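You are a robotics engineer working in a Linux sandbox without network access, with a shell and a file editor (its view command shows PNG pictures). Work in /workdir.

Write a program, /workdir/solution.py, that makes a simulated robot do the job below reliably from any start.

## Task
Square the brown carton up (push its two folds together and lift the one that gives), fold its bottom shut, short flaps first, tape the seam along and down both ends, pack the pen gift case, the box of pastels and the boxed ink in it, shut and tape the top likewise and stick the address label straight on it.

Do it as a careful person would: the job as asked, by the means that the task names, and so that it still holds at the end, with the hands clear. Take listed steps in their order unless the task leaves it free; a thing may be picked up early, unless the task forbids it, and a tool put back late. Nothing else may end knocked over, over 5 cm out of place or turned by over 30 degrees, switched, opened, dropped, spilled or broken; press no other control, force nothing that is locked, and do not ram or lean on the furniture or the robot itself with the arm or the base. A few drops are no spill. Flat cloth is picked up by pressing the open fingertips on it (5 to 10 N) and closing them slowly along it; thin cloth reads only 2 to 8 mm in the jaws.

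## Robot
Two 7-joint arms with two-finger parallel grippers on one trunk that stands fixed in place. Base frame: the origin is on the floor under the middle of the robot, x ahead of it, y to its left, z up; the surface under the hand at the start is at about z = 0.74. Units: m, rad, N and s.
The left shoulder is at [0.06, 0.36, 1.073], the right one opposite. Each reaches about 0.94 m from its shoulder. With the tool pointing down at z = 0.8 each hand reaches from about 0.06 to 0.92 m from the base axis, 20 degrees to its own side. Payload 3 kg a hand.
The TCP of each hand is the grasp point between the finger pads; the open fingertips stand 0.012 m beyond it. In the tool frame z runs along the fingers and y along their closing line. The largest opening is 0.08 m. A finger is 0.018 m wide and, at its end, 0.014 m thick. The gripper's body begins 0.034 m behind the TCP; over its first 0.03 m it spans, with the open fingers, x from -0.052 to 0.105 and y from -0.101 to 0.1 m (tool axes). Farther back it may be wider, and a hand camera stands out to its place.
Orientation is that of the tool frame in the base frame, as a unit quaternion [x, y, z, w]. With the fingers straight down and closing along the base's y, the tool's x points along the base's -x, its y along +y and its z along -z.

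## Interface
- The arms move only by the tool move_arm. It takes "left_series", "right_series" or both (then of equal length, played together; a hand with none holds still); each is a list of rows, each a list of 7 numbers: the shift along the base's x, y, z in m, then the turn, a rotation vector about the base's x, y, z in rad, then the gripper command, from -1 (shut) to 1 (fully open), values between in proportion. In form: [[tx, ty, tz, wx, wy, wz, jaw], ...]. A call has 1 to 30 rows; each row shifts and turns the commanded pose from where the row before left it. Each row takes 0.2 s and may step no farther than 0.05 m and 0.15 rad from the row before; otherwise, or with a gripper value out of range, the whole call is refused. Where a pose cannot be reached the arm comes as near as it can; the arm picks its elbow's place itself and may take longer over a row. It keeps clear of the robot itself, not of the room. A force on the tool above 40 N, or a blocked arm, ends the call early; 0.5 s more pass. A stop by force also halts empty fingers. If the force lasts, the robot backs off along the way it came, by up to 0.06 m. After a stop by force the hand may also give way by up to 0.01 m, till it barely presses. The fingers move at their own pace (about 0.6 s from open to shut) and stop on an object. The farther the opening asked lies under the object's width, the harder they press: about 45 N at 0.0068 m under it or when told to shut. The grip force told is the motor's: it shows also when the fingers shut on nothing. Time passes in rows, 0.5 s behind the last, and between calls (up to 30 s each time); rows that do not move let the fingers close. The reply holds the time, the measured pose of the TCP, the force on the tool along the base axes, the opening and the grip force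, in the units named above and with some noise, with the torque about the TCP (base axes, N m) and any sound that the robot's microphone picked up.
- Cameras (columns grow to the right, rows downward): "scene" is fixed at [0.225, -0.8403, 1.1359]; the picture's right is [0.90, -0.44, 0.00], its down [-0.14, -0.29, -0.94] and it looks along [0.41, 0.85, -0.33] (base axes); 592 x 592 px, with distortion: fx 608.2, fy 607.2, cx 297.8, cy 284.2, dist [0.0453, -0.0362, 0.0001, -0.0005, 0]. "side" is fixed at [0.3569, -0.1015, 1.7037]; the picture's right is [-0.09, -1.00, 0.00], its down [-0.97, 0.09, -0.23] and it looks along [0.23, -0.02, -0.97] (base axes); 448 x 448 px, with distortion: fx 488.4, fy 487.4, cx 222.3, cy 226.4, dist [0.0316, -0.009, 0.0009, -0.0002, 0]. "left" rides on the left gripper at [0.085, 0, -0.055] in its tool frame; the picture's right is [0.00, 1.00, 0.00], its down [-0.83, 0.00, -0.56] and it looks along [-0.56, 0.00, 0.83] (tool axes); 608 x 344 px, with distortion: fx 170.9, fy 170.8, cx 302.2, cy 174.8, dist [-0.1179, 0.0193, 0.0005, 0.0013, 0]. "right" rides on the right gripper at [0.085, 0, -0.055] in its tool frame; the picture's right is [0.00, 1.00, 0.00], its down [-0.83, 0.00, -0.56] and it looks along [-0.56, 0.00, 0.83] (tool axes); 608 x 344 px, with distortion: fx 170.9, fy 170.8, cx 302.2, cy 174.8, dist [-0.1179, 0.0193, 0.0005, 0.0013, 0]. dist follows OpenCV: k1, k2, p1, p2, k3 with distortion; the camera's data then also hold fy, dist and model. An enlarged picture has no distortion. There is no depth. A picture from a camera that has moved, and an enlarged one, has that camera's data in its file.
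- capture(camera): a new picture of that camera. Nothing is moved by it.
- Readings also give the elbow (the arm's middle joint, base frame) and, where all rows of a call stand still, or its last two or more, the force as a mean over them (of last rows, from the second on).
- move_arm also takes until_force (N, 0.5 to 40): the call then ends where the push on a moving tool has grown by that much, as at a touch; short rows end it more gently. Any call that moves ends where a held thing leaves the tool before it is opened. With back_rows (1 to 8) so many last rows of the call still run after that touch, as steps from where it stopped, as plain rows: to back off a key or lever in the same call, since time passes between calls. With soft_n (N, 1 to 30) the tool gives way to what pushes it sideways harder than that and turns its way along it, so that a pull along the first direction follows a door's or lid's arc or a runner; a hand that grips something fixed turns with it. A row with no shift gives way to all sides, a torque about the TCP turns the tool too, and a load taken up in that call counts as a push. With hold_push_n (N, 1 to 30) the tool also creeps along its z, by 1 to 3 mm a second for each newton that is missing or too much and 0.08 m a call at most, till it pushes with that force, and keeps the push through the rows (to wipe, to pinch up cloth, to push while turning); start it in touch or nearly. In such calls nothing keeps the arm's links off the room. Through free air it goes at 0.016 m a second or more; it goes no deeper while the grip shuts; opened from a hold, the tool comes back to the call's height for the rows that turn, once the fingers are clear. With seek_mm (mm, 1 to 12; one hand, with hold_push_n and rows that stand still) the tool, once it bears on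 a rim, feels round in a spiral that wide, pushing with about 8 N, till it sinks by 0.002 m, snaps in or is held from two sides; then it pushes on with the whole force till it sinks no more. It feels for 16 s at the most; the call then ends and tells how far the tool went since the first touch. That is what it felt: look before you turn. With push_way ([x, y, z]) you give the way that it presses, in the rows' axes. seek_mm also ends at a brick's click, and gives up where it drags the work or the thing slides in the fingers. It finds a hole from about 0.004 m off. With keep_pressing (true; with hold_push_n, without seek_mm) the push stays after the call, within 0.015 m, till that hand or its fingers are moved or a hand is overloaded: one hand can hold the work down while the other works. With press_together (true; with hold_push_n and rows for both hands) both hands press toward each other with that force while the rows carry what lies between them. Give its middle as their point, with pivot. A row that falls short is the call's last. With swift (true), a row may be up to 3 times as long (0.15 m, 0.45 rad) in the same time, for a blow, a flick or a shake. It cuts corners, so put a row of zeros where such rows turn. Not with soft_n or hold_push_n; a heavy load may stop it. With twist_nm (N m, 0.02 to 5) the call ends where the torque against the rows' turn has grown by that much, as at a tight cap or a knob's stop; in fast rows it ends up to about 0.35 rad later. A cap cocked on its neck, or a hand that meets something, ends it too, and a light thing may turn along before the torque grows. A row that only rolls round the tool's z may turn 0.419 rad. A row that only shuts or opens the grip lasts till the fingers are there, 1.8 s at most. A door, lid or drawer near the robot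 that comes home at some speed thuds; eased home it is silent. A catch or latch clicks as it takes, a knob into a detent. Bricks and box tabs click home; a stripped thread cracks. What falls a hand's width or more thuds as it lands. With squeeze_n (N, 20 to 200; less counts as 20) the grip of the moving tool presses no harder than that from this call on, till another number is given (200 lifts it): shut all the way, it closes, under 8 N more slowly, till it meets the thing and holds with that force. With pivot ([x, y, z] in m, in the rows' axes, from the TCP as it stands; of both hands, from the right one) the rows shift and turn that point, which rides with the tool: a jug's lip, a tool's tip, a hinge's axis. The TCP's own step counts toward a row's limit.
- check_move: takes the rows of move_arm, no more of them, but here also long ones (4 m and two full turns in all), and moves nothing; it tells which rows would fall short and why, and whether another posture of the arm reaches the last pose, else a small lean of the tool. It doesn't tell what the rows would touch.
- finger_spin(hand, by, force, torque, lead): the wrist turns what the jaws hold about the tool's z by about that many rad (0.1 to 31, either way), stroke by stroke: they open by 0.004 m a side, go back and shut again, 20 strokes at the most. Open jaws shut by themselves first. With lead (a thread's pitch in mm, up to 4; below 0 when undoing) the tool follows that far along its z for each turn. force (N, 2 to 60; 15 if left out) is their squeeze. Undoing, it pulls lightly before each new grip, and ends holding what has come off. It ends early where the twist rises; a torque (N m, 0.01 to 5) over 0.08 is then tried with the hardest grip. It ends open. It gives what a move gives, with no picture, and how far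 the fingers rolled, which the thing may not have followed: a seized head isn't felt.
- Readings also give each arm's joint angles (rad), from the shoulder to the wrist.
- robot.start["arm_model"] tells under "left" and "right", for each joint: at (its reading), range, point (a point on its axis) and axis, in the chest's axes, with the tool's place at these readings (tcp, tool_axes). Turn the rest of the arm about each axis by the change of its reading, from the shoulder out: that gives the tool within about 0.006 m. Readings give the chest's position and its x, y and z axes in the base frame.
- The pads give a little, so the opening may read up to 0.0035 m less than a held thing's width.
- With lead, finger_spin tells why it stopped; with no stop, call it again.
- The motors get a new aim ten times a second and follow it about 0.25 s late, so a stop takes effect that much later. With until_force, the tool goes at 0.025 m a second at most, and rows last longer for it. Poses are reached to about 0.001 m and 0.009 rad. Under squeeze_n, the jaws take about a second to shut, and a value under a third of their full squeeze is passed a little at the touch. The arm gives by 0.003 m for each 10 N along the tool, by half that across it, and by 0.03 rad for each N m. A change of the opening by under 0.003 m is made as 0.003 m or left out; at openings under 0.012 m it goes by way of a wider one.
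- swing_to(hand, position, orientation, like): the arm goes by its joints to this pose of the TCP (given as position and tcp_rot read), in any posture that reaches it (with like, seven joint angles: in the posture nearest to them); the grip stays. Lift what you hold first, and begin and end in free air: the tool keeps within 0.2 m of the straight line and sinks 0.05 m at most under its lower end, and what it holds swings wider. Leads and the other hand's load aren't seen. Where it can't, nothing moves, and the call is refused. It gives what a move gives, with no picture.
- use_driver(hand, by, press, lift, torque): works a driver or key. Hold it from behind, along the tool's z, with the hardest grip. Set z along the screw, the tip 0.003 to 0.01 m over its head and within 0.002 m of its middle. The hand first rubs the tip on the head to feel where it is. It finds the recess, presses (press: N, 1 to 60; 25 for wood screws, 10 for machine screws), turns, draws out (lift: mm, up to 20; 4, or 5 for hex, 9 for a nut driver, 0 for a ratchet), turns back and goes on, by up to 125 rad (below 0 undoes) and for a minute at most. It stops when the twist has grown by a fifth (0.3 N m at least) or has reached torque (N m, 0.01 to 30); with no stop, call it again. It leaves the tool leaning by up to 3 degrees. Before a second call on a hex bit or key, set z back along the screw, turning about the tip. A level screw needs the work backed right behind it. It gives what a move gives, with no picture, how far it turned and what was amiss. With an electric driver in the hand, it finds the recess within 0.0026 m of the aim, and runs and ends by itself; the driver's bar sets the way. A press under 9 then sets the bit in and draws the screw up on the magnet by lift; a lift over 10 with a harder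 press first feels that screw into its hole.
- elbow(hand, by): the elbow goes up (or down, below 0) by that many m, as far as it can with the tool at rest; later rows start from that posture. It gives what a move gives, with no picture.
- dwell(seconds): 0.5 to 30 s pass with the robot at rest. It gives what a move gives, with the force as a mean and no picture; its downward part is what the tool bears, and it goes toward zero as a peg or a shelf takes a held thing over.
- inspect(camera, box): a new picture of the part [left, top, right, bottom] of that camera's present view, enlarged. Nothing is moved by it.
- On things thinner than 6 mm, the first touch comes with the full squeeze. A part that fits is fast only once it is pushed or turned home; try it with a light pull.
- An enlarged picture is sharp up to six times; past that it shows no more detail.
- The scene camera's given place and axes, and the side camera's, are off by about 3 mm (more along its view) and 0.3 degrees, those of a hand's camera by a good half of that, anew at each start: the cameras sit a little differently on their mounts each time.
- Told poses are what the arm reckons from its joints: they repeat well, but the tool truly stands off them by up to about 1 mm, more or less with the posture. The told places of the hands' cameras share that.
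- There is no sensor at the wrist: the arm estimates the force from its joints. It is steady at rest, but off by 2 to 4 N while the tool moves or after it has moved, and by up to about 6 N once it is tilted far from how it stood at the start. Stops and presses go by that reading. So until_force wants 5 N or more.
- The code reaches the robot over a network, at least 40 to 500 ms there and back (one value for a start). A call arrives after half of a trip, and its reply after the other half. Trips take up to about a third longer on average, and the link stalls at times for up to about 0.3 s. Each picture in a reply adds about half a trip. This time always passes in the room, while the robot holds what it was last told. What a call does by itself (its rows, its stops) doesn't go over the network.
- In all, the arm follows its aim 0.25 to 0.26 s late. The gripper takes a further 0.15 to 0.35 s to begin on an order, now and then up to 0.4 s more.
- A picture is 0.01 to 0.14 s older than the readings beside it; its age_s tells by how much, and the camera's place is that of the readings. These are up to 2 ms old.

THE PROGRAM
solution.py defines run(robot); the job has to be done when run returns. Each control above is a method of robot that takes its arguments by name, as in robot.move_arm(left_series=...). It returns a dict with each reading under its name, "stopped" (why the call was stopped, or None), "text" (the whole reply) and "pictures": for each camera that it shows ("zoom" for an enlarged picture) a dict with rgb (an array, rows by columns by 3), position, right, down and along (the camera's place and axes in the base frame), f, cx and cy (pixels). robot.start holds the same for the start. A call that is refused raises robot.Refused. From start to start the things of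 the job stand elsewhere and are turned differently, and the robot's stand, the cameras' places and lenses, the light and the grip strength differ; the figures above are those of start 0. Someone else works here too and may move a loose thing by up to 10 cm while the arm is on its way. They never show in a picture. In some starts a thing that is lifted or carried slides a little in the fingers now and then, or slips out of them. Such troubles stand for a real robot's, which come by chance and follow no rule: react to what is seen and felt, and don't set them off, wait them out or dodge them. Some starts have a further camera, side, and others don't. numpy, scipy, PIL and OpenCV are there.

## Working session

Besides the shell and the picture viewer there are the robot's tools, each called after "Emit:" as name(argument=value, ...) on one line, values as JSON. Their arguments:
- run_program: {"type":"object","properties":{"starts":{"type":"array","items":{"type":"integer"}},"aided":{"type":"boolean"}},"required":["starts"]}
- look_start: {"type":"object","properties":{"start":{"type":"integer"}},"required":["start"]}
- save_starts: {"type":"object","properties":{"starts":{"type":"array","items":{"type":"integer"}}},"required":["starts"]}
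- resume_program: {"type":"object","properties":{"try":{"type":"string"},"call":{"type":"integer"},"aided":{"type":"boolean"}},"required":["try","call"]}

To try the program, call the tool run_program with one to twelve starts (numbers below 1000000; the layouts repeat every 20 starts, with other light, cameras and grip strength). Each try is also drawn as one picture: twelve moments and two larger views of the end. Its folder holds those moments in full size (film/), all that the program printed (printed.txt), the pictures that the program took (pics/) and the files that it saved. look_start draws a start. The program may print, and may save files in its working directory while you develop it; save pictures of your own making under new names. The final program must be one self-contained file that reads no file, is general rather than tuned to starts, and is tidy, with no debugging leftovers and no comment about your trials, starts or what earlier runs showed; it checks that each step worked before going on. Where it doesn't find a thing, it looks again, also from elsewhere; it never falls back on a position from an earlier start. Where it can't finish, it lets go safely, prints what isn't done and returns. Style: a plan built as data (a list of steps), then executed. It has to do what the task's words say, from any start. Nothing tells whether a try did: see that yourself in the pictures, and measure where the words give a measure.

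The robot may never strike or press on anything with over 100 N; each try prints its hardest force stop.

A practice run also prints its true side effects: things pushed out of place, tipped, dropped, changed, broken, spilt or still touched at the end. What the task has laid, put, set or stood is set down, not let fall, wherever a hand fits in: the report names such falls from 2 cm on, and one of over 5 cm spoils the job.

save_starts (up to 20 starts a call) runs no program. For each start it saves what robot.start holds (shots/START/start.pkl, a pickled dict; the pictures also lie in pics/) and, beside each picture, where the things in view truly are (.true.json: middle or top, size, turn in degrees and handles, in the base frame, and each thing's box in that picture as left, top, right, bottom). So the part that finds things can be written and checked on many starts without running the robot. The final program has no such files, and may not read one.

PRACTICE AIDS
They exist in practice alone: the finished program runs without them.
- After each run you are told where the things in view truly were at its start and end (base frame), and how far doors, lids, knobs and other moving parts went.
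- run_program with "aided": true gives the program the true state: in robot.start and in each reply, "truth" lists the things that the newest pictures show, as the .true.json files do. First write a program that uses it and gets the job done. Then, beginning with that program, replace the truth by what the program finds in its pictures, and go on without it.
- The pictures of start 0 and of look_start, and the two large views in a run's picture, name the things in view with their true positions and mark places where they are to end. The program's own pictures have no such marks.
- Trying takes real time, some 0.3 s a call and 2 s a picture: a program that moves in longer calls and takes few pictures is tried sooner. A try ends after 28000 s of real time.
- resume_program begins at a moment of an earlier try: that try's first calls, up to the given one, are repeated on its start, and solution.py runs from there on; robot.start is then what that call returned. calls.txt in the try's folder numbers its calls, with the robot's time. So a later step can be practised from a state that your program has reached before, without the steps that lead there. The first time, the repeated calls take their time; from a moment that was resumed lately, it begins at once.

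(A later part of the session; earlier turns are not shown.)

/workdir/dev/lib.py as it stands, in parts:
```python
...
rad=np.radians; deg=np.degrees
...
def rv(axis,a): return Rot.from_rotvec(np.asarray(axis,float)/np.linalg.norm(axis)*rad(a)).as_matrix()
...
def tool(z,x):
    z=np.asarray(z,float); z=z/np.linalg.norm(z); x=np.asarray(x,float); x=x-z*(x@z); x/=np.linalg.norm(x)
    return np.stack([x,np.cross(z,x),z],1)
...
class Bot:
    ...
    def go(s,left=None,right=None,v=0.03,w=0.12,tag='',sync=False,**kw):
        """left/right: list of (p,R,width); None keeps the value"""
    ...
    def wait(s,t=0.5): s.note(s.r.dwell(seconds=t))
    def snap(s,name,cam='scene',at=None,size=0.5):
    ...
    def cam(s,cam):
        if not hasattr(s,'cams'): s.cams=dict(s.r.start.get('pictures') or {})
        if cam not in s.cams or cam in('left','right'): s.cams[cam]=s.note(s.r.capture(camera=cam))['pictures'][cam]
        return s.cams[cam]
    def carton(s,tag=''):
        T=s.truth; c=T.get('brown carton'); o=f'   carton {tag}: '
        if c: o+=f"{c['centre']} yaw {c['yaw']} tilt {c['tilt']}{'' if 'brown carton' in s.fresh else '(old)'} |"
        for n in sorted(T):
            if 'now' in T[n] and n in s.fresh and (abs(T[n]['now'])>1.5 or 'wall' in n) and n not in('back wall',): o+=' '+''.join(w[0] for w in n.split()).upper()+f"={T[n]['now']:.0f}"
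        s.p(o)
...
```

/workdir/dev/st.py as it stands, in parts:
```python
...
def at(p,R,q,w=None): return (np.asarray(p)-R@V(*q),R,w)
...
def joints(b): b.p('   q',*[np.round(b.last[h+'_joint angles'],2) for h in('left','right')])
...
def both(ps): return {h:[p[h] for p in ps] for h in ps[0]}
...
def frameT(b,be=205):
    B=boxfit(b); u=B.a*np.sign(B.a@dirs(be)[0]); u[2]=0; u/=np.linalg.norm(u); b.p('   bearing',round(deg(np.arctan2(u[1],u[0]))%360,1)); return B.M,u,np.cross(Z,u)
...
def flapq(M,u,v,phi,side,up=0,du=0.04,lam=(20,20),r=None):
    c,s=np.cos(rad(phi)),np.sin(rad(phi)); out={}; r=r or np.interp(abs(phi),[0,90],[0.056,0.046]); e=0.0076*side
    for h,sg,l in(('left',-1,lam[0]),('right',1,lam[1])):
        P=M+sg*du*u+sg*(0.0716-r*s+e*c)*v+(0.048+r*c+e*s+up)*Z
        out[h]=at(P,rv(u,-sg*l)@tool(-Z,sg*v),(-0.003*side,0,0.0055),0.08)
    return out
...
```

```bash
cd /workdir; dev/see 3 0.8 | grep -v ' box M' | sed "s/'name': //; s/'size.*'yaw'/yaw/; s/, 'box.*//" | tail -36
```

```text
[576] on |L 515,60,769 e-1,0,1 0d F0,1,0
[580] grip |L 515,60,769 e-1,0,1 0d F0,1,0 o51.6/20
[584] lift |L 515,60,1000 e-1,0,0 0d F1,1,-3 o51.6/20
{'box of pastels', 'centre': [0.492, 0.087, 0.983], yaw: -50.0, 'tilt': 0, 'foot_top_z': [0.971, 0.995]}
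[588] over |L 460,-213,1000 e-2,0,0 0d F0,0,-2 o51.6/20
   q [ 0.39  0.66  0.75  1.49 -0.47  1.18 -1.39] [-0.63 -0.4   0.27  2.53  0.13  1.   -0.45]
{'box of pastels', 'centre': [0.482, -0.201, 0.97], yaw: -150.0, 'tilt': 25, 'foot_top_z': [0.939, 1.0]}
[592]  |L 461,-214,840 e-1,0,1 0d F0,1,-3 o51.6/20
[594] down |L 461,-214,810 e-2,-1,1 0d F0,2,-1 o51.6/20
{'box of pastels', 'centre': [0.482, -0.201, 0.78], yaw: -151.0, 'tilt': 25, 'foot_top_z': [0.749, 0.81]}
   carton : [0.483, -0.147, 0.79] yaw 20.0 tilt 90 | BBF=90 BTF=-79 FBF=90 FTF=-83 LBF=90 LW=88 RBF=90 RW=88
[597] grip |L 461,-214,809 e-2,0,0 0d F0,1,0
{'box of pastels', 'centre': [0.477, -0.202, 0.758], yaw: -150.0, 'tilt': 4, 'foot_top_z': [0.743, 0.773]}
[600]  |L 460,-214,840 e-2,0,0 0d F0,1,-1
[602]  |L 461,-213,969 e-2,0,0 0d F0,0,-2
   carton : [0.483, -0.146, 0.79] yaw 20.0 tilt 90 | BBF=90 BTF=-79 FBF=90 FTF=-80 LBF=90 LW=88 RW=88
[606]  |L 461,-212,999 e-2,1,0 0d F2,1,-3
[609]  |L 419,0,1000 e-1,0,0 1d F2,0,-1
   bearing 199.9
[612]  |L 360,100,816 e-1,0,0 0d F1,2,0
[614] on |L 360,100,786 e-1,0,0 0d F1,1,-3
[618] grip |L 360,100,786 e-1,0,0 0d F0,1,-2 o47.3/21
[622] lift |L 360,100,1001 e-1,0,1 0d F-1,3,-3 o47.3/21
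{'boxed ink', 'centre': [0.36, 0.1, 0.981], yaw: 168.0, 'tilt': 0, 'foot_top_z': [0.954, 1.007]}
[626] over |L 506,-197,1001 e-1,-1,1 0d F0,-1,-2 o47.3/20
   q [ 0.61  0.61  0.39  1.41 -0.25  1.16  1.37] [-0.63 -0.4   0.27  2.53  0.13  1.   -0.45]
{'boxed ink', 'centre': [0.506, -0.197, 0.98], yaw: -160.0, 'tilt': 0, 'foot_top_z': [0.954, 1.006]}
[630]  |L 506,-197,846 e-1,0,0 0d F1,1,-3 o47.3/20
[633] down |L 506,-197,819 e-1,-1,3 0d F-2,4,3 o47.1/20
{'boxed ink', 'centre': [0.507, -0.197, 0.799], yaw: -160.0, 'tilt': 0, 'foot_top_z': [0.773, 0.825]}
   carton : [0.483, -0.146, 0.79] yaw 20.0 tilt 90 | BBF=90 FBF=90 FTF=-80 LBF=90 LTF=-2 LW=88 RBF=90 RW=88
[635] grip |L 506,-197,819 e-1,-1,3 0d F0,2,-2
{'boxed ink', 'centre': [0.507, -0.196, 0.798], yaw: -160.0, 'tilt': 4, 'foot_top_z': [0.77, 0.826]}
[638]  |L 505,-197,846 e-1,0,0 0d F0,2,-1
[640]  |L 505,-196,976 e-2,0,0 0d F0,2,1
   carton : [0.483, -0.146, 0.79] yaw 20.0 tilt 90 | BBF=90 BTF=-79 FBF=90 FTF=-80 LW=88 RBF=90 RW=88
```

View /workdir/tmp/v.png

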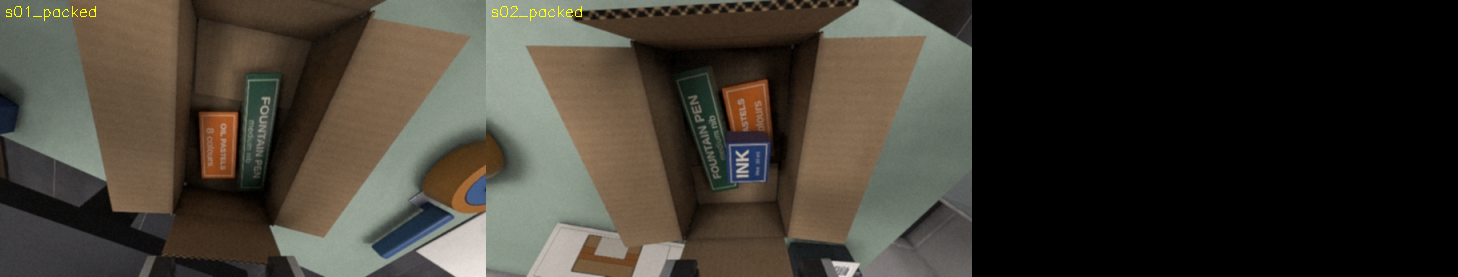

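```bash
cd /workdir; cat >> dev/st.py <<'EOF'
def shortq(M,u,v,phi,dv=-0.035,up=0,lean=0):
    r=np.interp(phi,[0,90,135],[0.06,0.043,0.038]); c,s=np.cos(rad(phi)),np.sin(rad(phi)); out={}; w=np.interp(phi,[10,65],[0.014,0.08])
    for h,sg in(('left',-1),('right',1)):
        P=M+sg*0.1066*u+0.0445*Z+r*(c*Z-sg*s*u)+0.0096*(sg*c*u+s*Z)+dv*v+up*Z
        R=rv(v,-lean*(sg>0)*np.interp(phi,[10,70],[1,0.5]))@tool(-Z,-v); y=-sg*np.sign(R[:,1]@u)
        out[h]=at(P,R,(0,y*(w/2+0.007),0.005),w)
    return out
def shorts2(b,M,u,v,top=160,hold=0,**k):
    P=lambda a,**kk:shortq(M,u,v,a,**k,**kk)
    b.go(**P(-15,up=0.08),tag='over'); b.go(**P(-12),v=0.02,tag='beside'); joints(b)
    b.go(**both([P(a) for a in np.arange(0,127,7)]),v=0.01,tag='to126')
    b.go(**both([P(a) for a in np.linspace(130,top,5)]),v=0.002,until_force=10,tag='more'); b.cam('left'); b.carton()
    if hold: b.go(**P(top)); b.wait(hold)
    b.go(**both([P(a) for a in np.arange(135,70,-12)]+[P(70,up=0.1)]),v=0.015,tag='back'); b.cam('left'); b.carton()
def scoop(M,u,v,phi,up=0,out=0,du=0.04,lam=(22,25)):
    if phi>=-22: return flapq(M,u,v,phi,1,up,du,lam)
    c,s=np.cos(rad(phi)),np.sin(rad(phi)); o={}
    for h,sg,l in(('left',-1,lam[0]),('right',1,lam[1])):
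        P=M+sg*du*u+sg*(0.0716-0.07*s+0.0016*c+out)*v+(0.048+0.07*c+0.0016*s+up)*Z
        o[h]=at(P,rv(u,-sg*l)@tool(-Z,sg*v),(-0.009,0,np.interp(phi,[-80,-22],[-0.018,-0.008])),0.08)
    return o
def longs2(b,M,u,v):
    P=lambda *a,**k:scoop(M,u,v,*a,**k)
    b.go(**P(-80,up=0.14,out=0.015),tag='over'); joints(b)
    b.go(**P(-80,out=0.012),v=0.015,tag='beside'); b.snap('beside',at=M,size=0.6)
    b.go(**both([P(a) for a in np.arange(-80,-39,4)]),v=0.004,tag='to-40'); b.cam('left'); b.carton()
    b.go(**both([P(a) for a in np.arange(-35,91,5)]),v=0.008,w=0.05,tag='to90'); b.cam('left'); b.carton(); joints(b); b.wait(8)
    b.go(**both([P(a) for a in np.arange(80,29,-10)]+[P(20,up=0.06),P(0,up=0.08,du=0.1)]),v=0.015,tag='off'); b.cam('left'); b.carton()
EOF
cat > solution.py <<'EOF'
import sys; sys.path.insert(0,'/workdir/dev')
from st import *
@guard
def run(b):
    b.cam('left'); M,u,v=frameT(b); M[2]=0.79
    b.go(left=shortq(M,u,v,-15,up=0.12)['left'])
    shorts2(b,M,u,v,146,12,dv=-0.01,lean=8); M,u,v=frameT(b); M[2]=0.79
    longs2(b,M,u,v); b.snap('end',at=M,size=0.5)
EOF
tail -1 runs/079_start15/calls.txt
```

```text
318 640.5 s inspect
```

Emit:
resume_program(try="079_start15", call=318, aided=true)

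```text
start 15: the program ran to its end; ended at 703 s after 23 calls; force stops 0; side effects: none; picture: runs/080_start15/film.png
truly, at the start (base frame, m): brown carton middle [0.477, -0.254, 0.742], turned -92.0 degrees; pen gift case middle [0.391, 0.054, 0.753], turned -81.0 degrees; brown carton inside top [0.435, -0.253, 0.813], turned -92.0 degrees; box of pastels middle [0.493, 0.088, 0.752], turned -50.0 degrees; boxed ink middle [0.499, -0.033, 0.766], turned 167.0 degrees; address label middle [0.676, 0.021, 0.815], turned -76.0 degrees; brown carton back top flap middle [0.555, -0.398, 0.751], turned to 0.0 degrees (shut 90.0, open 0.0); brown carton right top flap middle [0.55, -0.432, 0.744], turned to -0.0 degrees (shut 90.0, open 0.0); brown carton back wall middle [0.471, -0.394, 0.751], turned to 178.0 degrees (shut 90.0, open 0.0); brown carton right wall middle [0.47, -0.429, 0.744], turned to 2.0 degrees (shut 90.0, open 0.0); blue tape gun middle [0.609, -0.6, 0.769], turned 2.0 degrees; label feeder middle [0.702, 0.027, 0.777], turned -76.0 degrees; brown carton back bottom flap middle [0.388, -0.391, 0.751], turned to 0.0 degrees (shut 90.0, open 0.0); brown carton right bottom flap middle [0.39, -0.426, 0.744], turned to -0.0 degrees (shut 90.0, open 0.0); brown carton front top flap middle [0.561, -0.258, 0.742], turned to 0.0 degrees (shut 90.0, open 0.0); carton leaflet middle [0.791, -0.285, 0.873], turned -90.0 degrees
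truly, at the end (base frame, m): brown carton middle [0.483, -0.145, 0.79], turned 20.0 degrees; pen gift case middle [0.513, -0.243, 0.76], turned -149.0 degrees; brown carton inside top [0.508, -0.212, 0.748], turned 20.0 degrees; box of pastels middle [0.477, -0.201, 0.758], turned -150.0 degrees; boxed ink middle [0.508, -0.195, 0.798], turned -160.0 degrees; address label middle [0.676, 0.021, 0.815], turned -76.0 degrees; brown carton front top flap middle [0.471, -0.112, 0.844], turned to -80.3 degrees (shut 90.0, open 0.0); brown carton back top flap middle [0.549, -0.311, 0.845], turned to -79.2 degrees (shut 90.0, open 0.0); brown carton right top flap middle [0.577, -0.188, 0.836], turned to 87.4 degrees (shut 90.0, open 0.0); brown carton left top flap middle [0.443, -0.235, 0.836], turned to 87.9 degrees (shut 90.0, open 0.0); brown carton right wall middle [0.611, -0.175, 0.79], turned to 87.9 degrees (shut 90.0, open 0.0); brown carton left wall middle [0.41, -0.248, 0.79], turned to 87.9 degrees (shut 90.0, open 0.0); brown carton back wall middle [0.537, -0.278, 0.79], turned to 92.1 degrees (shut 90.0, open 0.0); label feeder middle [0.702, 0.027, 0.777], turned -76.0 degrees; brown carton right bottom flap middle [0.577, -0.188, 0.745], turned to 89.7 degrees (shut 90.0, open 0.0); brown carton left bottom flap middle [0.443, -0.235, 0.745], turned to 89.7 degrees (shut 90.0, open 0.0)
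truly, parts that move: brown carton back top flap turns from 90 (shut) to 0 (open) degrees: 0 at the start, -79.5 to 0 on the way, -79.2 at the end; brown carton right top flap turns from 90 (shut) to 0 (open) degrees: -0 at the start, -0 to 144.5 on the way, 87.4 at the end; brown carton back wall turns from 90 (shut) to 0 (open) degrees: 178 at the start, 92.1 to 178 on the way, 92.1 at the end; brown carton right wall turns from 90 (shut) to 0 (open) degrees: 2 at the start, 2 to 87.9 on the way, 87.9 at the end; brown carton back bottom flap turns from 90 (shut) to 0 (open) degrees: 0 at the start, 0 to 90 on the way, 90 at the end; brown carton right bottom flap turns from 90 (shut) to 0 (open) degrees: -0 at the start, -0 to 89.7 on the way, 89.7 at the end; brown carton front top flap turns from 90 (shut) to 0 (open) degrees: 0 at the start, -83.7 to 0 on the way, -80.3 at the end; brown carton left top flap turns from 90 (shut) to 0 (open) degrees: 0 at the start, -2.4 to 145.2 on the way, 87.9 at the end
```

```bash
cd /workdir; dev/see 3 0.8 | grep -v ' box M' | cut -c1-200
```

```text
/workdir/runs/080_start15
   bearing 199.9
[646]  |L 634,-131,1016 e0,0,1 0d F-1,0,-1
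[649] over |L 644,-154,976 e1,0,1 0d F0,2,-2 |R 370,-252,977 e0,1,0 0d F0,1,-2
[650] beside |L 640,-155,898 e0,0,1 0d F0,0,-1 |R 372,-250,898 e0,1,0 0d F0,1,-1
   q [ 0.43  1.02  0.53  1.03 -0.49  1.2  -0.31] [-0.62 -0.45  1.06  2.81  0.56  0.8   1.15]
[655] to126 |L 614,-165,827 e-2,-2,3 0d F-4,-1,2 |R 399,-242,829 e2,1,1 1d F4,1,1
[658] more |L 622,-162,817 e-1,-2,3 0d F-1,0,3 |R 392,-244,818 e2,1,2 0d F2,1,3
   carton : [0.483, -0.145, 0.79] yaw 20.0 tilt 90 | BBF=90 FBF=90 FTF=-80 LBF=90 LTF=145 LW=88 RBF=90 RTF=144 RW=88
[660]  |L 622,-162,816 e-1,-2,3 0d F-1,0,3 |R 392,-244,818 e2,1,2 0d F2,1,3
[676] back |L 612,-164,965 e0,1,0 0d F0,2,-2 |R 401,-242,968 e1,-1,0 0d F1,1,-2
   carton : [0.483, -0.145, 0.79] yaw 20.0 tilt 90 | BTF=-79 FBF=90 FTF=-80 LBF=90 LTF=88 LW=88 RBF=90 RTF=87 RW=88
   bearing 200.1
[682] over |L 537,-92,968 e43,-42,-1 8d F1,1,-2 |R 475,-320,968 e-52,52,0 74d F0,2,-1
   q [-0.12  0.55  0.93  1.93 -0.5   0.7  -0.17] [-1.8  -1.72  1.24  2.24  1.32  2.3   2.07]
[683] beside |L 537,-92,939 e42,-40,110 8d F1,1,-2 |R 474,-322,947 e-51,47,119 74d F0,1,-1
[686] to-40 |L 542,-103,939 e36,-20,62 8d F-1,2,-4 |R 470,-316,948 e-44,23,71 75d F0,1,-2
   carton : [0.483, -0.145, 0.79] yaw 20.0 tilt 90 | BTF=-79 FBF=90 FTF=-80 LBF=90 LTF=88 LW=88 RBF=90 RTF=87 RW=88
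[688] to90 |L 546,-117,951 e9,52,102 8d F0,1,-1 |R 467,-309,958 e-16,-55,108 75d F0,2,-2
   carton : [0.483, -0.145, 0.79] yaw 20.0 tilt 90 | BTF=-79 FBF=90 FTF=-80 LBF=90 LTF=88 LW=88 RBF=90 RTF=87 RW=88
   q [-0.33  1.36  1.55  1.75 -1.41  1.28  0.21] [-1.74 -1.72  1.26  2.28  1.34  2.28  2.07]
[702] off |L 585,-46,1080 e10,52,102 8d F-1,2,-1 |R 428,-380,1086 e-17,-55,108 75d F0,0,-2
   carton : [0.483, -0.145, 0.79] yaw 20.0 tilt 90 | BTF=-79 FTF=-80 LBF=90 LTF=88 LW=88 RBF=90 RTF=87 RW=88
```

```bash
cd /workdir; sed -n '319,332p' runs/080_start15/calls.txt | tr '\n' ';'; cat > solution.py <<'EOF'
import sys; sys.path.insert(0,'/workdir/dev')
from st import *
@guard
def run(b):
    b.cam('left'); M,u,v=frameT(b); M[2]=0.79
    b.go(right=(M+0.2*v+0.25*Z,tool(-Z,-v)),left=(M-0.14*v+0.25*Z,tool(-Z,-v)))
    b.go(right=(M+0.2*v+0.25*Z,tool(-Z,-u)))
    longs2(b,M,u,v); b.snap('end',at=M,size=0.5)
EOF
```

```text
319 641.0 s capture;320 641.6 s capture;321 645.5 s move_arm;322 648.7 s move_arm;323 650.4 s move_arm;324 655.3 s move_arm;325 658.2 s move_arm;326 658.6 s capture;327 659.8 s move_arm;328 672.7 s dwell;329 676.2 s move_arm;330 676.5 s capture;331 681.5 s move_arm;332 682.8 s move_arm;
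```

Emit:
resume_program(try="080_start15", call=330, aided=true)

```text
start 15: the program ran to its end; ended at 708 s after 15 calls; force stops 0; side effects: none; picture: runs/081_start15/film.png
truly, at the start (base frame, m): brown carton middle [0.477, -0.254, 0.742], turned -92.0 degrees; pen gift case middle [0.391, 0.054, 0.753], turned -81.0 degrees; brown carton inside top [0.435, -0.253, 0.813], turned -92.0 degrees; box of pastels middle [0.493, 0.088, 0.752], turned -50.0 degrees; boxed ink middle [0.499, -0.033, 0.766], turned 167.0 degrees; address label middle [0.676, 0.021, 0.815], turned -76.0 degrees; brown carton back top flap middle [0.555, -0.398, 0.751], turned to 0.0 degrees (shut 90.0, open 0.0); brown carton right top flap middle [0.55, -0.432, 0.744], turned to -0.0 degrees (shut 90.0, open 0.0); brown carton back wall middle [0.471, -0.394, 0.751], turned to 178.0 degrees (shut 90.0, open 0.0); brown carton right wall middle [0.47, -0.429, 0.744], turned to 2.0 degrees (shut 90.0, open 0.0); blue tape gun middle [0.609, -0.6, 0.769], turned 2.0 degrees; label feeder middle [0.702, 0.027, 0.777], turned -76.0 degrees; brown carton back bottom flap middle [0.388, -0.391, 0.751], turned to 0.0 degrees (shut 90.0, open 0.0); brown carton right bottom flap middle [0.39, -0.426, 0.744], turned to -0.0 degrees (shut 90.0, open 0.0); brown carton front top flap middle [0.561, -0.258, 0.742], turned to 0.0 degrees (shut 90.0, open 0.0); carton leaflet middle [0.791, -0.285, 0.873], turned -90.0 degrees
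truly, at the end (base frame, m): brown carton middle [0.483, -0.145, 0.79], turned 20.0 degrees; pen gift case middle [0.513, -0.243, 0.76], turned -149.0 degrees; brown carton inside top [0.508, -0.212, 0.748], turned 20.0 degrees; box of pastels middle [0.477, -0.201, 0.758], turned -150.0 degrees; boxed ink middle [0.508, -0.195, 0.798], turned -160.0 degrees; address label middle [0.676, 0.021, 0.815], turned -76.0 degrees; brown carton front top flap middle [0.471, -0.112, 0.844], turned to -80.3 degrees (shut 90.0, open 0.0); brown carton back top flap middle [0.549, -0.311, 0.845], turned to -79.2 degrees (shut 90.0, open 0.0); brown carton right top flap middle [0.577, -0.188, 0.836], turned to 87.4 degrees (shut 90.0, open 0.0); brown carton left top flap middle [0.443, -0.235, 0.836], turned to 87.9 degrees (shut 90.0, open 0.0); brown carton back wall middle [0.537, -0.278, 0.79], turned to 92.1 degrees (shut 90.0, open 0.0); brown carton front bottom flap middle [0.495, -0.178, 0.742], turned to 90.0 degrees (shut 90.0, open 0.0); brown carton right wall middle [0.611, -0.175, 0.79], turned to 87.9 degrees (shut 90.0, open 0.0); brown carton left wall middle [0.41, -0.248, 0.79], turned to 87.9 degrees (shut 90.0, open 0.0); brown carton left bottom flap middle [0.443, -0.235, 0.745], turned to 89.7 degrees (shut 90.0, open 0.0); brown carton back bottom flap middle [0.525, -0.245, 0.742], turned to 90.0 degrees (shut 90.0, open 0.0)
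truly, parts that move: brown carton back top flap turns from 90 (shut) to 0 (open) degrees: 0 at the start, -79.3 to 0 on the way, -79.2 at the end; brown carton right top flap turns from 90 (shut) to 0 (open) degrees: -0 at the start, -0 to 144.5 on the way, 87.4 at the end; brown carton back wall turns from 90 (shut) to 0 (open) degrees: 178 at the start, 92.1 to 178 on the way, 92.1 at the end; brown carton right wall turns from 90 (shut) to 0 (open) degrees: 2 at the start, 2 to 87.9 on the way, 87.9 at the end; brown carton back bottom flap turns from 90 (shut) to 0 (open) degrees: 0 at the start, 0 to 90 on the way, 90 at the end; brown carton right bottom flap turns from 90 (shut) to 0 (open) degrees: -0 at the start, -0 to 89.7 on the way, 89.7 at the end; brown carton front top flap turns from 90 (shut) to 0 (open) degrees: 0 at the start, -80.4 to 0 on the way, -80.3 at the end; brown carton left top flap turns from 90 (shut) to 0 (open) degrees: -1.4 at the start, -1.4 to 145.2 on the way, 87.9 at the end
```

```bash
cd /workdir; dev/see 3 0.8 | grep -v ' box M' | cut -c1-200; tail -1 runs/081*/calls.txt
```

```text
/workdir/runs/081_start15
   bearing 200.1
[681]  |L 461,-80,1041 e-1,0,1 0d F0,2,0 |R 579,-400,1040 e0,-1,0 0d F-1,1,-1
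[684]  |R 578,-400,1040 e-1,0,0 0d F0,0,-1
[685] over |L 464,-78,1035 e-30,-28,67 21d F-1,2,-2 |R 578,-399,1039 e51,-27,70 91d F1,0,-2
   q [ 0.04  0.24  0.83  1.96 -0.19  1.01 -0.26] [-1.75 -0.95  1.38  2.13  0.95  1.4   2.07]
[688] beside |L 465,-81,895 e-30,-28,67 21d F0,1,0 |R 576,-396,899 e51,-27,70 92d F-1,1,0
[694] to-40 |L 475,-107,936 e-31,-24,59 21d F0,1,0 |R 565,-367,946 e51,-28,69 91d F-2,1,-2
   carton : [0.483, -0.145, 0.79] yaw 20.0 tilt 90 | BTF=-79 FBF=90 FTF=-80 LBF=90 LTF=88 LW=88 RBF=90 RTF=87 RW=88
[696] to90 |L 475,-107,936 e0,0,0 0d F0,1,0 |R 566,-367,946 e0,0,0 0d F-2,1,-2 STOP row 1 (left hand): the arm was blocked (hand on 
   carton : [0.483, -0.145, 0.79] yaw 20.0 tilt 90 | BTF=-79 FBF=90 FTF=-80 LBF=90 LTF=88 LW=88 RBF=90 RTF=87 RW=88
   q [ 0.2   0.48  0.7   1.92 -0.39  0.86 -0.13] [-1.7  -0.98  1.56  2.26  1.09  1.23  2.07]
[707] off |L 479,-112,931 e-96,-14,-47 19d F1,0,-1 |R 566,-367,946 e120,-42,-32 91d F-2,1,-2
   carton : [0.483, -0.145, 0.79] yaw 20.0 tilt 90 | BTF=-79 FBF=90 FTF=-80 LBF=90 LTF=88 LW=88 RBF=90 RTF=87 RW=88
345 707.5 s inspect
```

View /workdir/tmp/v.png

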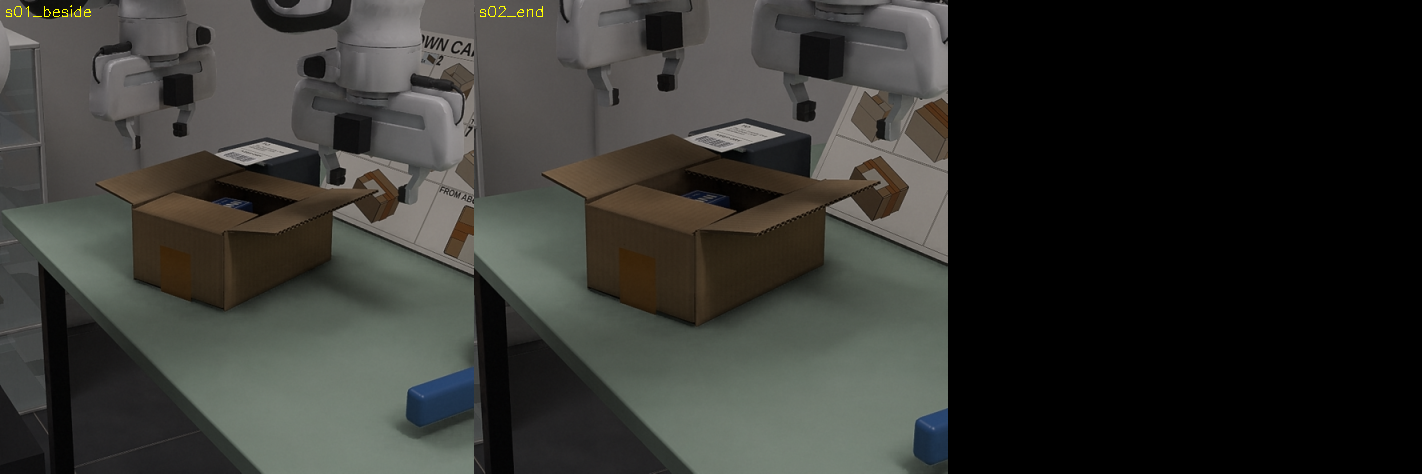

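```bash
cd /workdir; sed -i 's/tool(-Z,-u)))/tool(-Z,u)))/' solution.py; cat solution.py | tail -3
```

```text
    b.go(right=(M+0.2*v+0.25*Z,tool(-Z,-v)),left=(M-0.14*v+0.25*Z,tool(-Z,-v)))
    b.go(right=(M+0.2*v+0.25*Z,tool(-Z,u)))
    longs2(b,M,u,v); b.snap('end',at=M,size=0.5)
```

Emit:
resume_program(try="080_start15", call=330, aided=true)

```text
start 15: the program ran to its end; ended at 718 s after 15 calls; force stops 0; side effects: none; picture: runs/082_start15/film.png
truly, at the start (base frame, m): brown carton middle [0.477, -0.254, 0.742], turned -92.0 degrees; pen gift case middle [0.391, 0.054, 0.753], turned -81.0 degrees; brown carton inside top [0.435, -0.253, 0.813], turned -92.0 degrees; box of pastels middle [0.493, 0.088, 0.752], turned -50.0 degrees; boxed ink middle [0.499, -0.033, 0.766], turned 167.0 degrees; address label middle [0.676, 0.021, 0.815], turned -76.0 degrees; brown carton back top flap middle [0.555, -0.398, 0.751], turned to 0.0 degrees (shut 90.0, open 0.0); brown carton right top flap middle [0.55, -0.432, 0.744], turned to -0.0 degrees (shut 90.0, open 0.0); brown carton back wall middle [0.471, -0.394, 0.751], turned to 178.0 degrees (shut 90.0, open 0.0); brown carton right wall middle [0.47, -0.429, 0.744], turned to 2.0 degrees (shut 90.0, open 0.0); blue tape gun middle [0.609, -0.6, 0.769], turned 2.0 degrees; label feeder middle [0.702, 0.027, 0.777], turned -76.0 degrees; brown carton back bottom flap middle [0.388, -0.391, 0.751], turned to 0.0 degrees (shut 90.0, open 0.0); brown carton right bottom flap middle [0.39, -0.426, 0.744], turned to -0.0 degrees (shut 90.0, open 0.0); brown carton front top flap middle [0.561, -0.258, 0.742], turned to 0.0 degrees (shut 90.0, open 0.0); carton leaflet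 middle [0.791, -0.285, 0.873], turned -90.0 degrees
truly, at the end (base frame, m): brown carton middle [0.524, -0.251, 0.79], turned 19.0 degrees; pen gift case middle [0.552, -0.35, 0.76], turned -149.0 degrees; boxed ink middle [0.548, -0.302, 0.798], turned -161.0 degrees; address label middle [0.676, 0.021, 0.815], turned -76.0 degrees; brown carton left top flap middle [0.482, -0.34, 0.836], turned to 87.7 degrees (shut 90.0, open 0.0); brown carton front top flap middle [0.513, -0.22, 0.853], turned to -64.5 degrees (shut 90.0, open 0.0); brown carton left wall middle [0.449, -0.353, 0.79], turned to 87.9 degrees (shut 90.0, open 0.0); brown carton back top flap middle [0.588, -0.417, 0.845], turned to -79.3 degrees (shut 90.0, open 0.0); brown carton right top flap middle [0.617, -0.295, 0.836], turned to 87.2 degrees (shut 90.0, open 0.0); brown carton left bottom flap middle [0.482, -0.34, 0.745], turned to 89.7 degrees (shut 90.0, open 0.0); brown carton back wall middle [0.576, -0.384, 0.79], turned to 92.1 degrees (shut 90.0, open 0.0); brown carton front bottom flap middle [0.536, -0.284, 0.742], turned to 90.0 degrees (shut 90.0, open 0.0); brown carton back bottom flap middle [0.564, -0.351, 0.742], turned to 90.0 degrees (shut 90.0, open 0.0); label feeder middle [0.702, 0.027, 0.777], turned -76.0 degrees; brown carton right wall middle [0.651, -0.282, 0.79], turned to 87.9 degrees (shut 90.0, open 0.0); brown carton right bottom flap middle [0.617, -0.295, 0.745], turned to 89.7 degrees (shut 90.0, open 0.0)
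truly, parts that move: brown carton back top flap turns from 90 (shut) to 0 (open) degrees: 0 at the start, -105.1 to 0 on the way, -79.3 at the end; brown carton right top flap turns from 90 (shut) to 0 (open) degrees: -0 at the start, -0 to 87.4 on the way, 87.2 at the end; brown carton back wall turns from 90 (shut) to 0 (open) degrees: 178 at the start, 92.1 to 178 on the way, 92.1 at the end; brown carton right wall turns from 90 (shut) to 0 (open) degrees: 2 at the start, 2 to 87.9 on the way, 87.9 at the end; brown carton back bottom flap turns from 90 (shut) to 0 (open) degrees: 0 at the start, 0 to 90 on the way, 90 at the end; brown carton right bottom flap turns from 90 (shut) to 0 (open) degrees: -0 at the start, -0 to 89.7 on the way, 89.7 at the end; brown carton front top flap turns from 90 (shut) to 0 (open) degrees: 0 at the start, -84.6 to 0 on the way, -64.5 at the end; brown carton left top flap turns from 90 (shut) to 0 (open) degrees: 87.9 at the start, 87.7 to 87.9 on the way, 87.7 at the end
```

```bash
cd /workdir; dev/see 3 0.8 | grep -v ' box M' | cut -c1-200; tail -1 runs/082*/calls.txt
```

```text
/workdir/runs/082_start15
   bearing 200.1
[681]  |L 462,-80,1040 e0,0,0 0d F0,2,0 |R 578,-401,1040 e-1,-1,0 0d F-1,1,-1
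[684]  |R 578,-399,1040 e-1,0,0 0d F1,1,0
[688] over |L 494,-50,969 e0,-1,0 0d F-1,0,-1 |R 525,-373,969 e-1,-1,0 0d F-1,1,-1
   q [-0.12  0.25  0.86  2.26  0.    0.38 -0.53] [-0.71  0.02  0.55  2.32  0.43  1.07 -2.34]
[691] beside |L 495,-53,828 e0,-1,0 0d F0,0,-1 |R 524,-370,829 e-1,-1,0 0d F1,2,0
[697] to-40 |L 506,-84,877 e0,-1,0 1d F-1,1,-1 |R 513,-340,877 e-1,-1,0 0d F0,2,-3
   carton : [0.487, -0.151, 0.795] yaw 20.0 tilt 92 | BBF=90 BTF=-79 FBF=90 FTF=-49 LBF=90 LTF=88 LW=88 RTF=87 RW=88
[704] to90 |L 537,-167,849 e0,2,0 1d F-1,9,0 |R 482,-255,856 e-1,-1,7 0d F-4,0,19
   carton : [0.524, -0.251, 0.79] yaw 19.0 tilt 90 | BBF=90 FBF=90 FTF=-73 LBF=90 LTF=88 LW=88 RBF=90 RTF=87 RW=88
   q [ 0.4   0.74  0.44  1.81 -0.29  0.33 -0.29] [-0.53  0.19  0.66  2.53  0.54  0.63 -2.26]
[717] off |L 575,-100,978 e0,-1,0 0d F-1,1,-2 |R 443,-326,978 e-2,-1,0 0d F0,1,-3
   carton : [0.524, -0.251, 0.79] yaw 19.0 tilt 90 | BBF=90 BTF=-79 FBF=90 FTF=-64 LBF=90 LTF=88 LW=88 RTF=87
345 718.1 s inspect
```

```bash
cd /workdir; cat dev/lib.py; cat solution.py
```

```text
import numpy as np, json, time, cv2
from PIL import Image
from scipy.spatial.transform import Rotation as Rot
from ortho import project, ortho
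np.set_printoptions(precision=4,suppress=True,linewidth=200)
rad=np.radians; deg=np.degrees
X,Y,Z=np.eye(3)
def rv(axis,a): return Rot.from_rotvec(np.asarray(axis,float)/np.linalg.norm(axis)*rad(a)).as_matrix()
DOWN=np.diag([-1.,1,-1])
def tool(z,x):
    z=np.asarray(z,float); z=z/np.linalg.norm(z); x=np.asarray(x,float); x=x-z*(x@z); x/=np.linalg.norm(x)
    return np.stack([x,np.cross(z,x),z],1)
def down(yaw): return rv(Z,yaw)@DOWN
def V(*a): return np.array(a,float)
def jaw(w): return float(np.clip(w/0.04-1,-1,1))
class Abort(Exception): pass
class Bot:
    def __init__(s,robot):
        s.r=robot; s.log=open('log.txt','w'); s.n=0; s.last=robot.start; s.truth={}
        s.note(robot.start)
        if 'left_position' not in robot.start: s.note(robot.dwell(seconds=0.5))
        s.cmd={h:s.pose(h) for h in ('left','right')}
        s.w={h:(s.last[h+'_opening'] if s.last[h+'_grasp_force']<5 else 0.0) for h in ('left','right')}
    def p(s,*a): print(*a,file=s.log,flush=True)
    def note(s,r):
        if 'left_position' in r: s.last=r
        s.fresh=set()
        for t in r.get('truth') or []: s.truth[t['name'].replace('brown carton ','')]=t; s.fresh.add(t['name'].replace('brown carton ',''))
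        return r
    def pose(s,h): return np.array(s.last[h+'_position']), Rot.from_quat(s.last[h+'_tcp_rot']).as_matrix()
    def force(s,h): return np.array(s.last[h+'_contact_force'])
    def go(s,left=None,right=None,v=0.03,w=0.12,tag='',sync=False,**kw):
        """left/right: list of (p,R,width); None keeps the value"""
        ways={h:(x if isinstance(x,list) else [x]) for h,x in (('left',left),('right',right)) if x is not None}
        for h in ways:
            if sync: s.cmd[h]=s.pose(h)
        cur={h:s.cmd[h]+(s.w[h],) for h in ways}; rows={h:[] for h in ways}; poses={h:[] for h in ways}
        for i in range(max(len(x) for x in ways.values())):
            seg={}; n=1
            for h,x in ways.items():
                g=x[min(i,len(x)-1)]; g=tuple(g)+(None,)*(3-len(g)); g=tuple(c if a is None else a for a,c in zip(g,cur[h]))
                d=np.asarray(g[0])-cur[h][0]; a=Rot.from_matrix(g[1]@cur[h][1].T).as_rotvec()
                n=max(n,int(np.ceil(np.linalg.norm(d)/v-1e-6)),int(np.ceil(np.linalg.norm(a)/w-1e-6))); seg[h]=(d,a,g)
            for h,(d,a,g) in seg.items():
                for k in range(1,n+1):
                    rows[h].append([*map(float,d/n),*map(float,a/n),jaw(g[2])])
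                    poses[h].append((cur[h][0]+d*k/n,Rot.from_rotvec(a*k/n).as_matrix()@cur[h][1],g[2]))
                cur[h]=(np.asarray(g[0],float),g[1],g[2])
        N=len(next(iter(rows.values())))
        for i in range(0,N,30):
            r=s.note(s.r.move_arm(**{h+'_series':x[i:i+30] for h,x in rows.items()},**kw))
            for h in ways:
                g=poses[h][min(i+29,N-1)]; s.cmd[h]=g[:2]; s.w[h]=g[2]
            if r['stopped'] or 'hold_push_n' in kw or 'soft_n' in kw:
                for h in ways: s.cmd[h]=s.pose(h)
            if r['stopped']: break
        s.show(tag,ways)
        if r['stopped'] and 'limit' in r['stopped']: raise Abort
        return r
    def show(s,tag,hands=('left','right')):
        r=s.last; o=f"[{r['time_s']:.0f}] {tag}"
        for h in hands:
            p,R=s.pose(h); e=p-s.cmd[h][0]; ea=deg(Rot.from_matrix(R@s.cmd[h][1].T).magnitude())
            I=lambda a:','.join(str(int(round(x))) for x in a); o+=f" |{h[0].upper()} {I(p*1000)} e{I(e*1000)} {ea:.0f}d F{I(s.force(h))}"+(f" o{r[h+'_opening']*1000:.1f}/{r[h+'_grasp_force']:.0f}" if r[h+'_grasp_force']>4 else '')
        if r['stopped']: o+=' STOP '+str(r['stopped']).replace('the force on the tool','F').replace('stopped in ','')[:48]
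        for k in r:
            if 'sound' in k or 'hear' in k: o+=f' {k}:{r[k]}'
        s.p(o)
    def grip(s,h,w,n=4,**kw):
        r=s.note(s.r.move_arm(**{h+'_series':[[0,0,0,0,0,0,jaw(w)]]*n},**kw)); s.w[h]=w; s.show('grip',[h]); return r
    def wait(s,t=0.5): s.note(s.r.dwell(seconds=t))
    def snap(s,name,cam='scene',at=None,size=0.5):
        if at is None:
            r=s.note(s.r.capture(camera=cam)); p=r['pictures'][cam]
        else:
            c=s.cam(cam); uv,z=project(c,at); h=size*c['f']/z/2; H,W=c['rgb'].shape[:2]; h=min(h,min(H,W)/2-1)
            u=np.clip(uv[0],h,W-h); v=np.clip(uv[1],h,H-h)
            r=s.note(s.r.inspect(camera=cam,box=[int(u-h),int(v-h),int(u+h),int(v+h)])); p=r['pictures']['zoom']
        s.n+=1; f=f's{s.n:02d}_{name}'; Image.fromarray(p['rgb']).save(f+'.png')
        json.dump({k:(v.tolist() if hasattr(v,'tolist') else v) for k,v in p.items() if k!='rgb'},open(f+'.json','w'))
        return p
    def cam(s,cam):
        if not hasattr(s,'cams'): s.cams=dict(s.r.start.get('pictures') or {})
        if cam not in s.cams or cam in('left','right'): s.cams[cam]=s.note(s.r.capture(camera=cam))['pictures'][cam]
        return s.cams[cam]
    def carton(s,tag=''):
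        T=s.truth; c=T.get('brown carton'); o=f'   carton {tag}: '
        if c: o+=f"{c['centre']} yaw {c['yaw']} tilt {c['tilt']}{'' if 'brown carton' in s.fresh else '(old)'} |"
        for n in sorted(T):
            if 'now' in T[n] and n in s.fresh and (abs(T[n]['now'])>1.5 or 'wall' in n) and n not in('back wall',): o+=' '+''.join(w[0] for w in n.split()).upper()+f"={T[n]['now']:.0f}"
        s.p(o)
def Gf(gx,gy): gx=np.array(gx,float); gy=np.array(gy,float); return np.stack([gx,gy,np.cross(gx,gy)],1)
ROLLER=V(0.234,-0.039,0)
def gun_true(b):
    g=b.truth['blue tape gun']; return V(*g['handles'][0]), g
import sys; sys.path.insert(0,'/workdir/dev')
from st import *
@guard
def run(b):
    b.cam('left'); M,u,v=frameT(b); M[2]=0.79
    b.go(right=(M+0.2*v+0.25*Z,tool(-Z,-v)),left=(M-0.14*v+0.25*Z,tool(-Z,-v)))
    b.go(right=(M+0.2*v+0.25*Z,tool(-Z,u)))
    longs2(b,M,u,v); b.snap('end',at=M,size=0.5)
```

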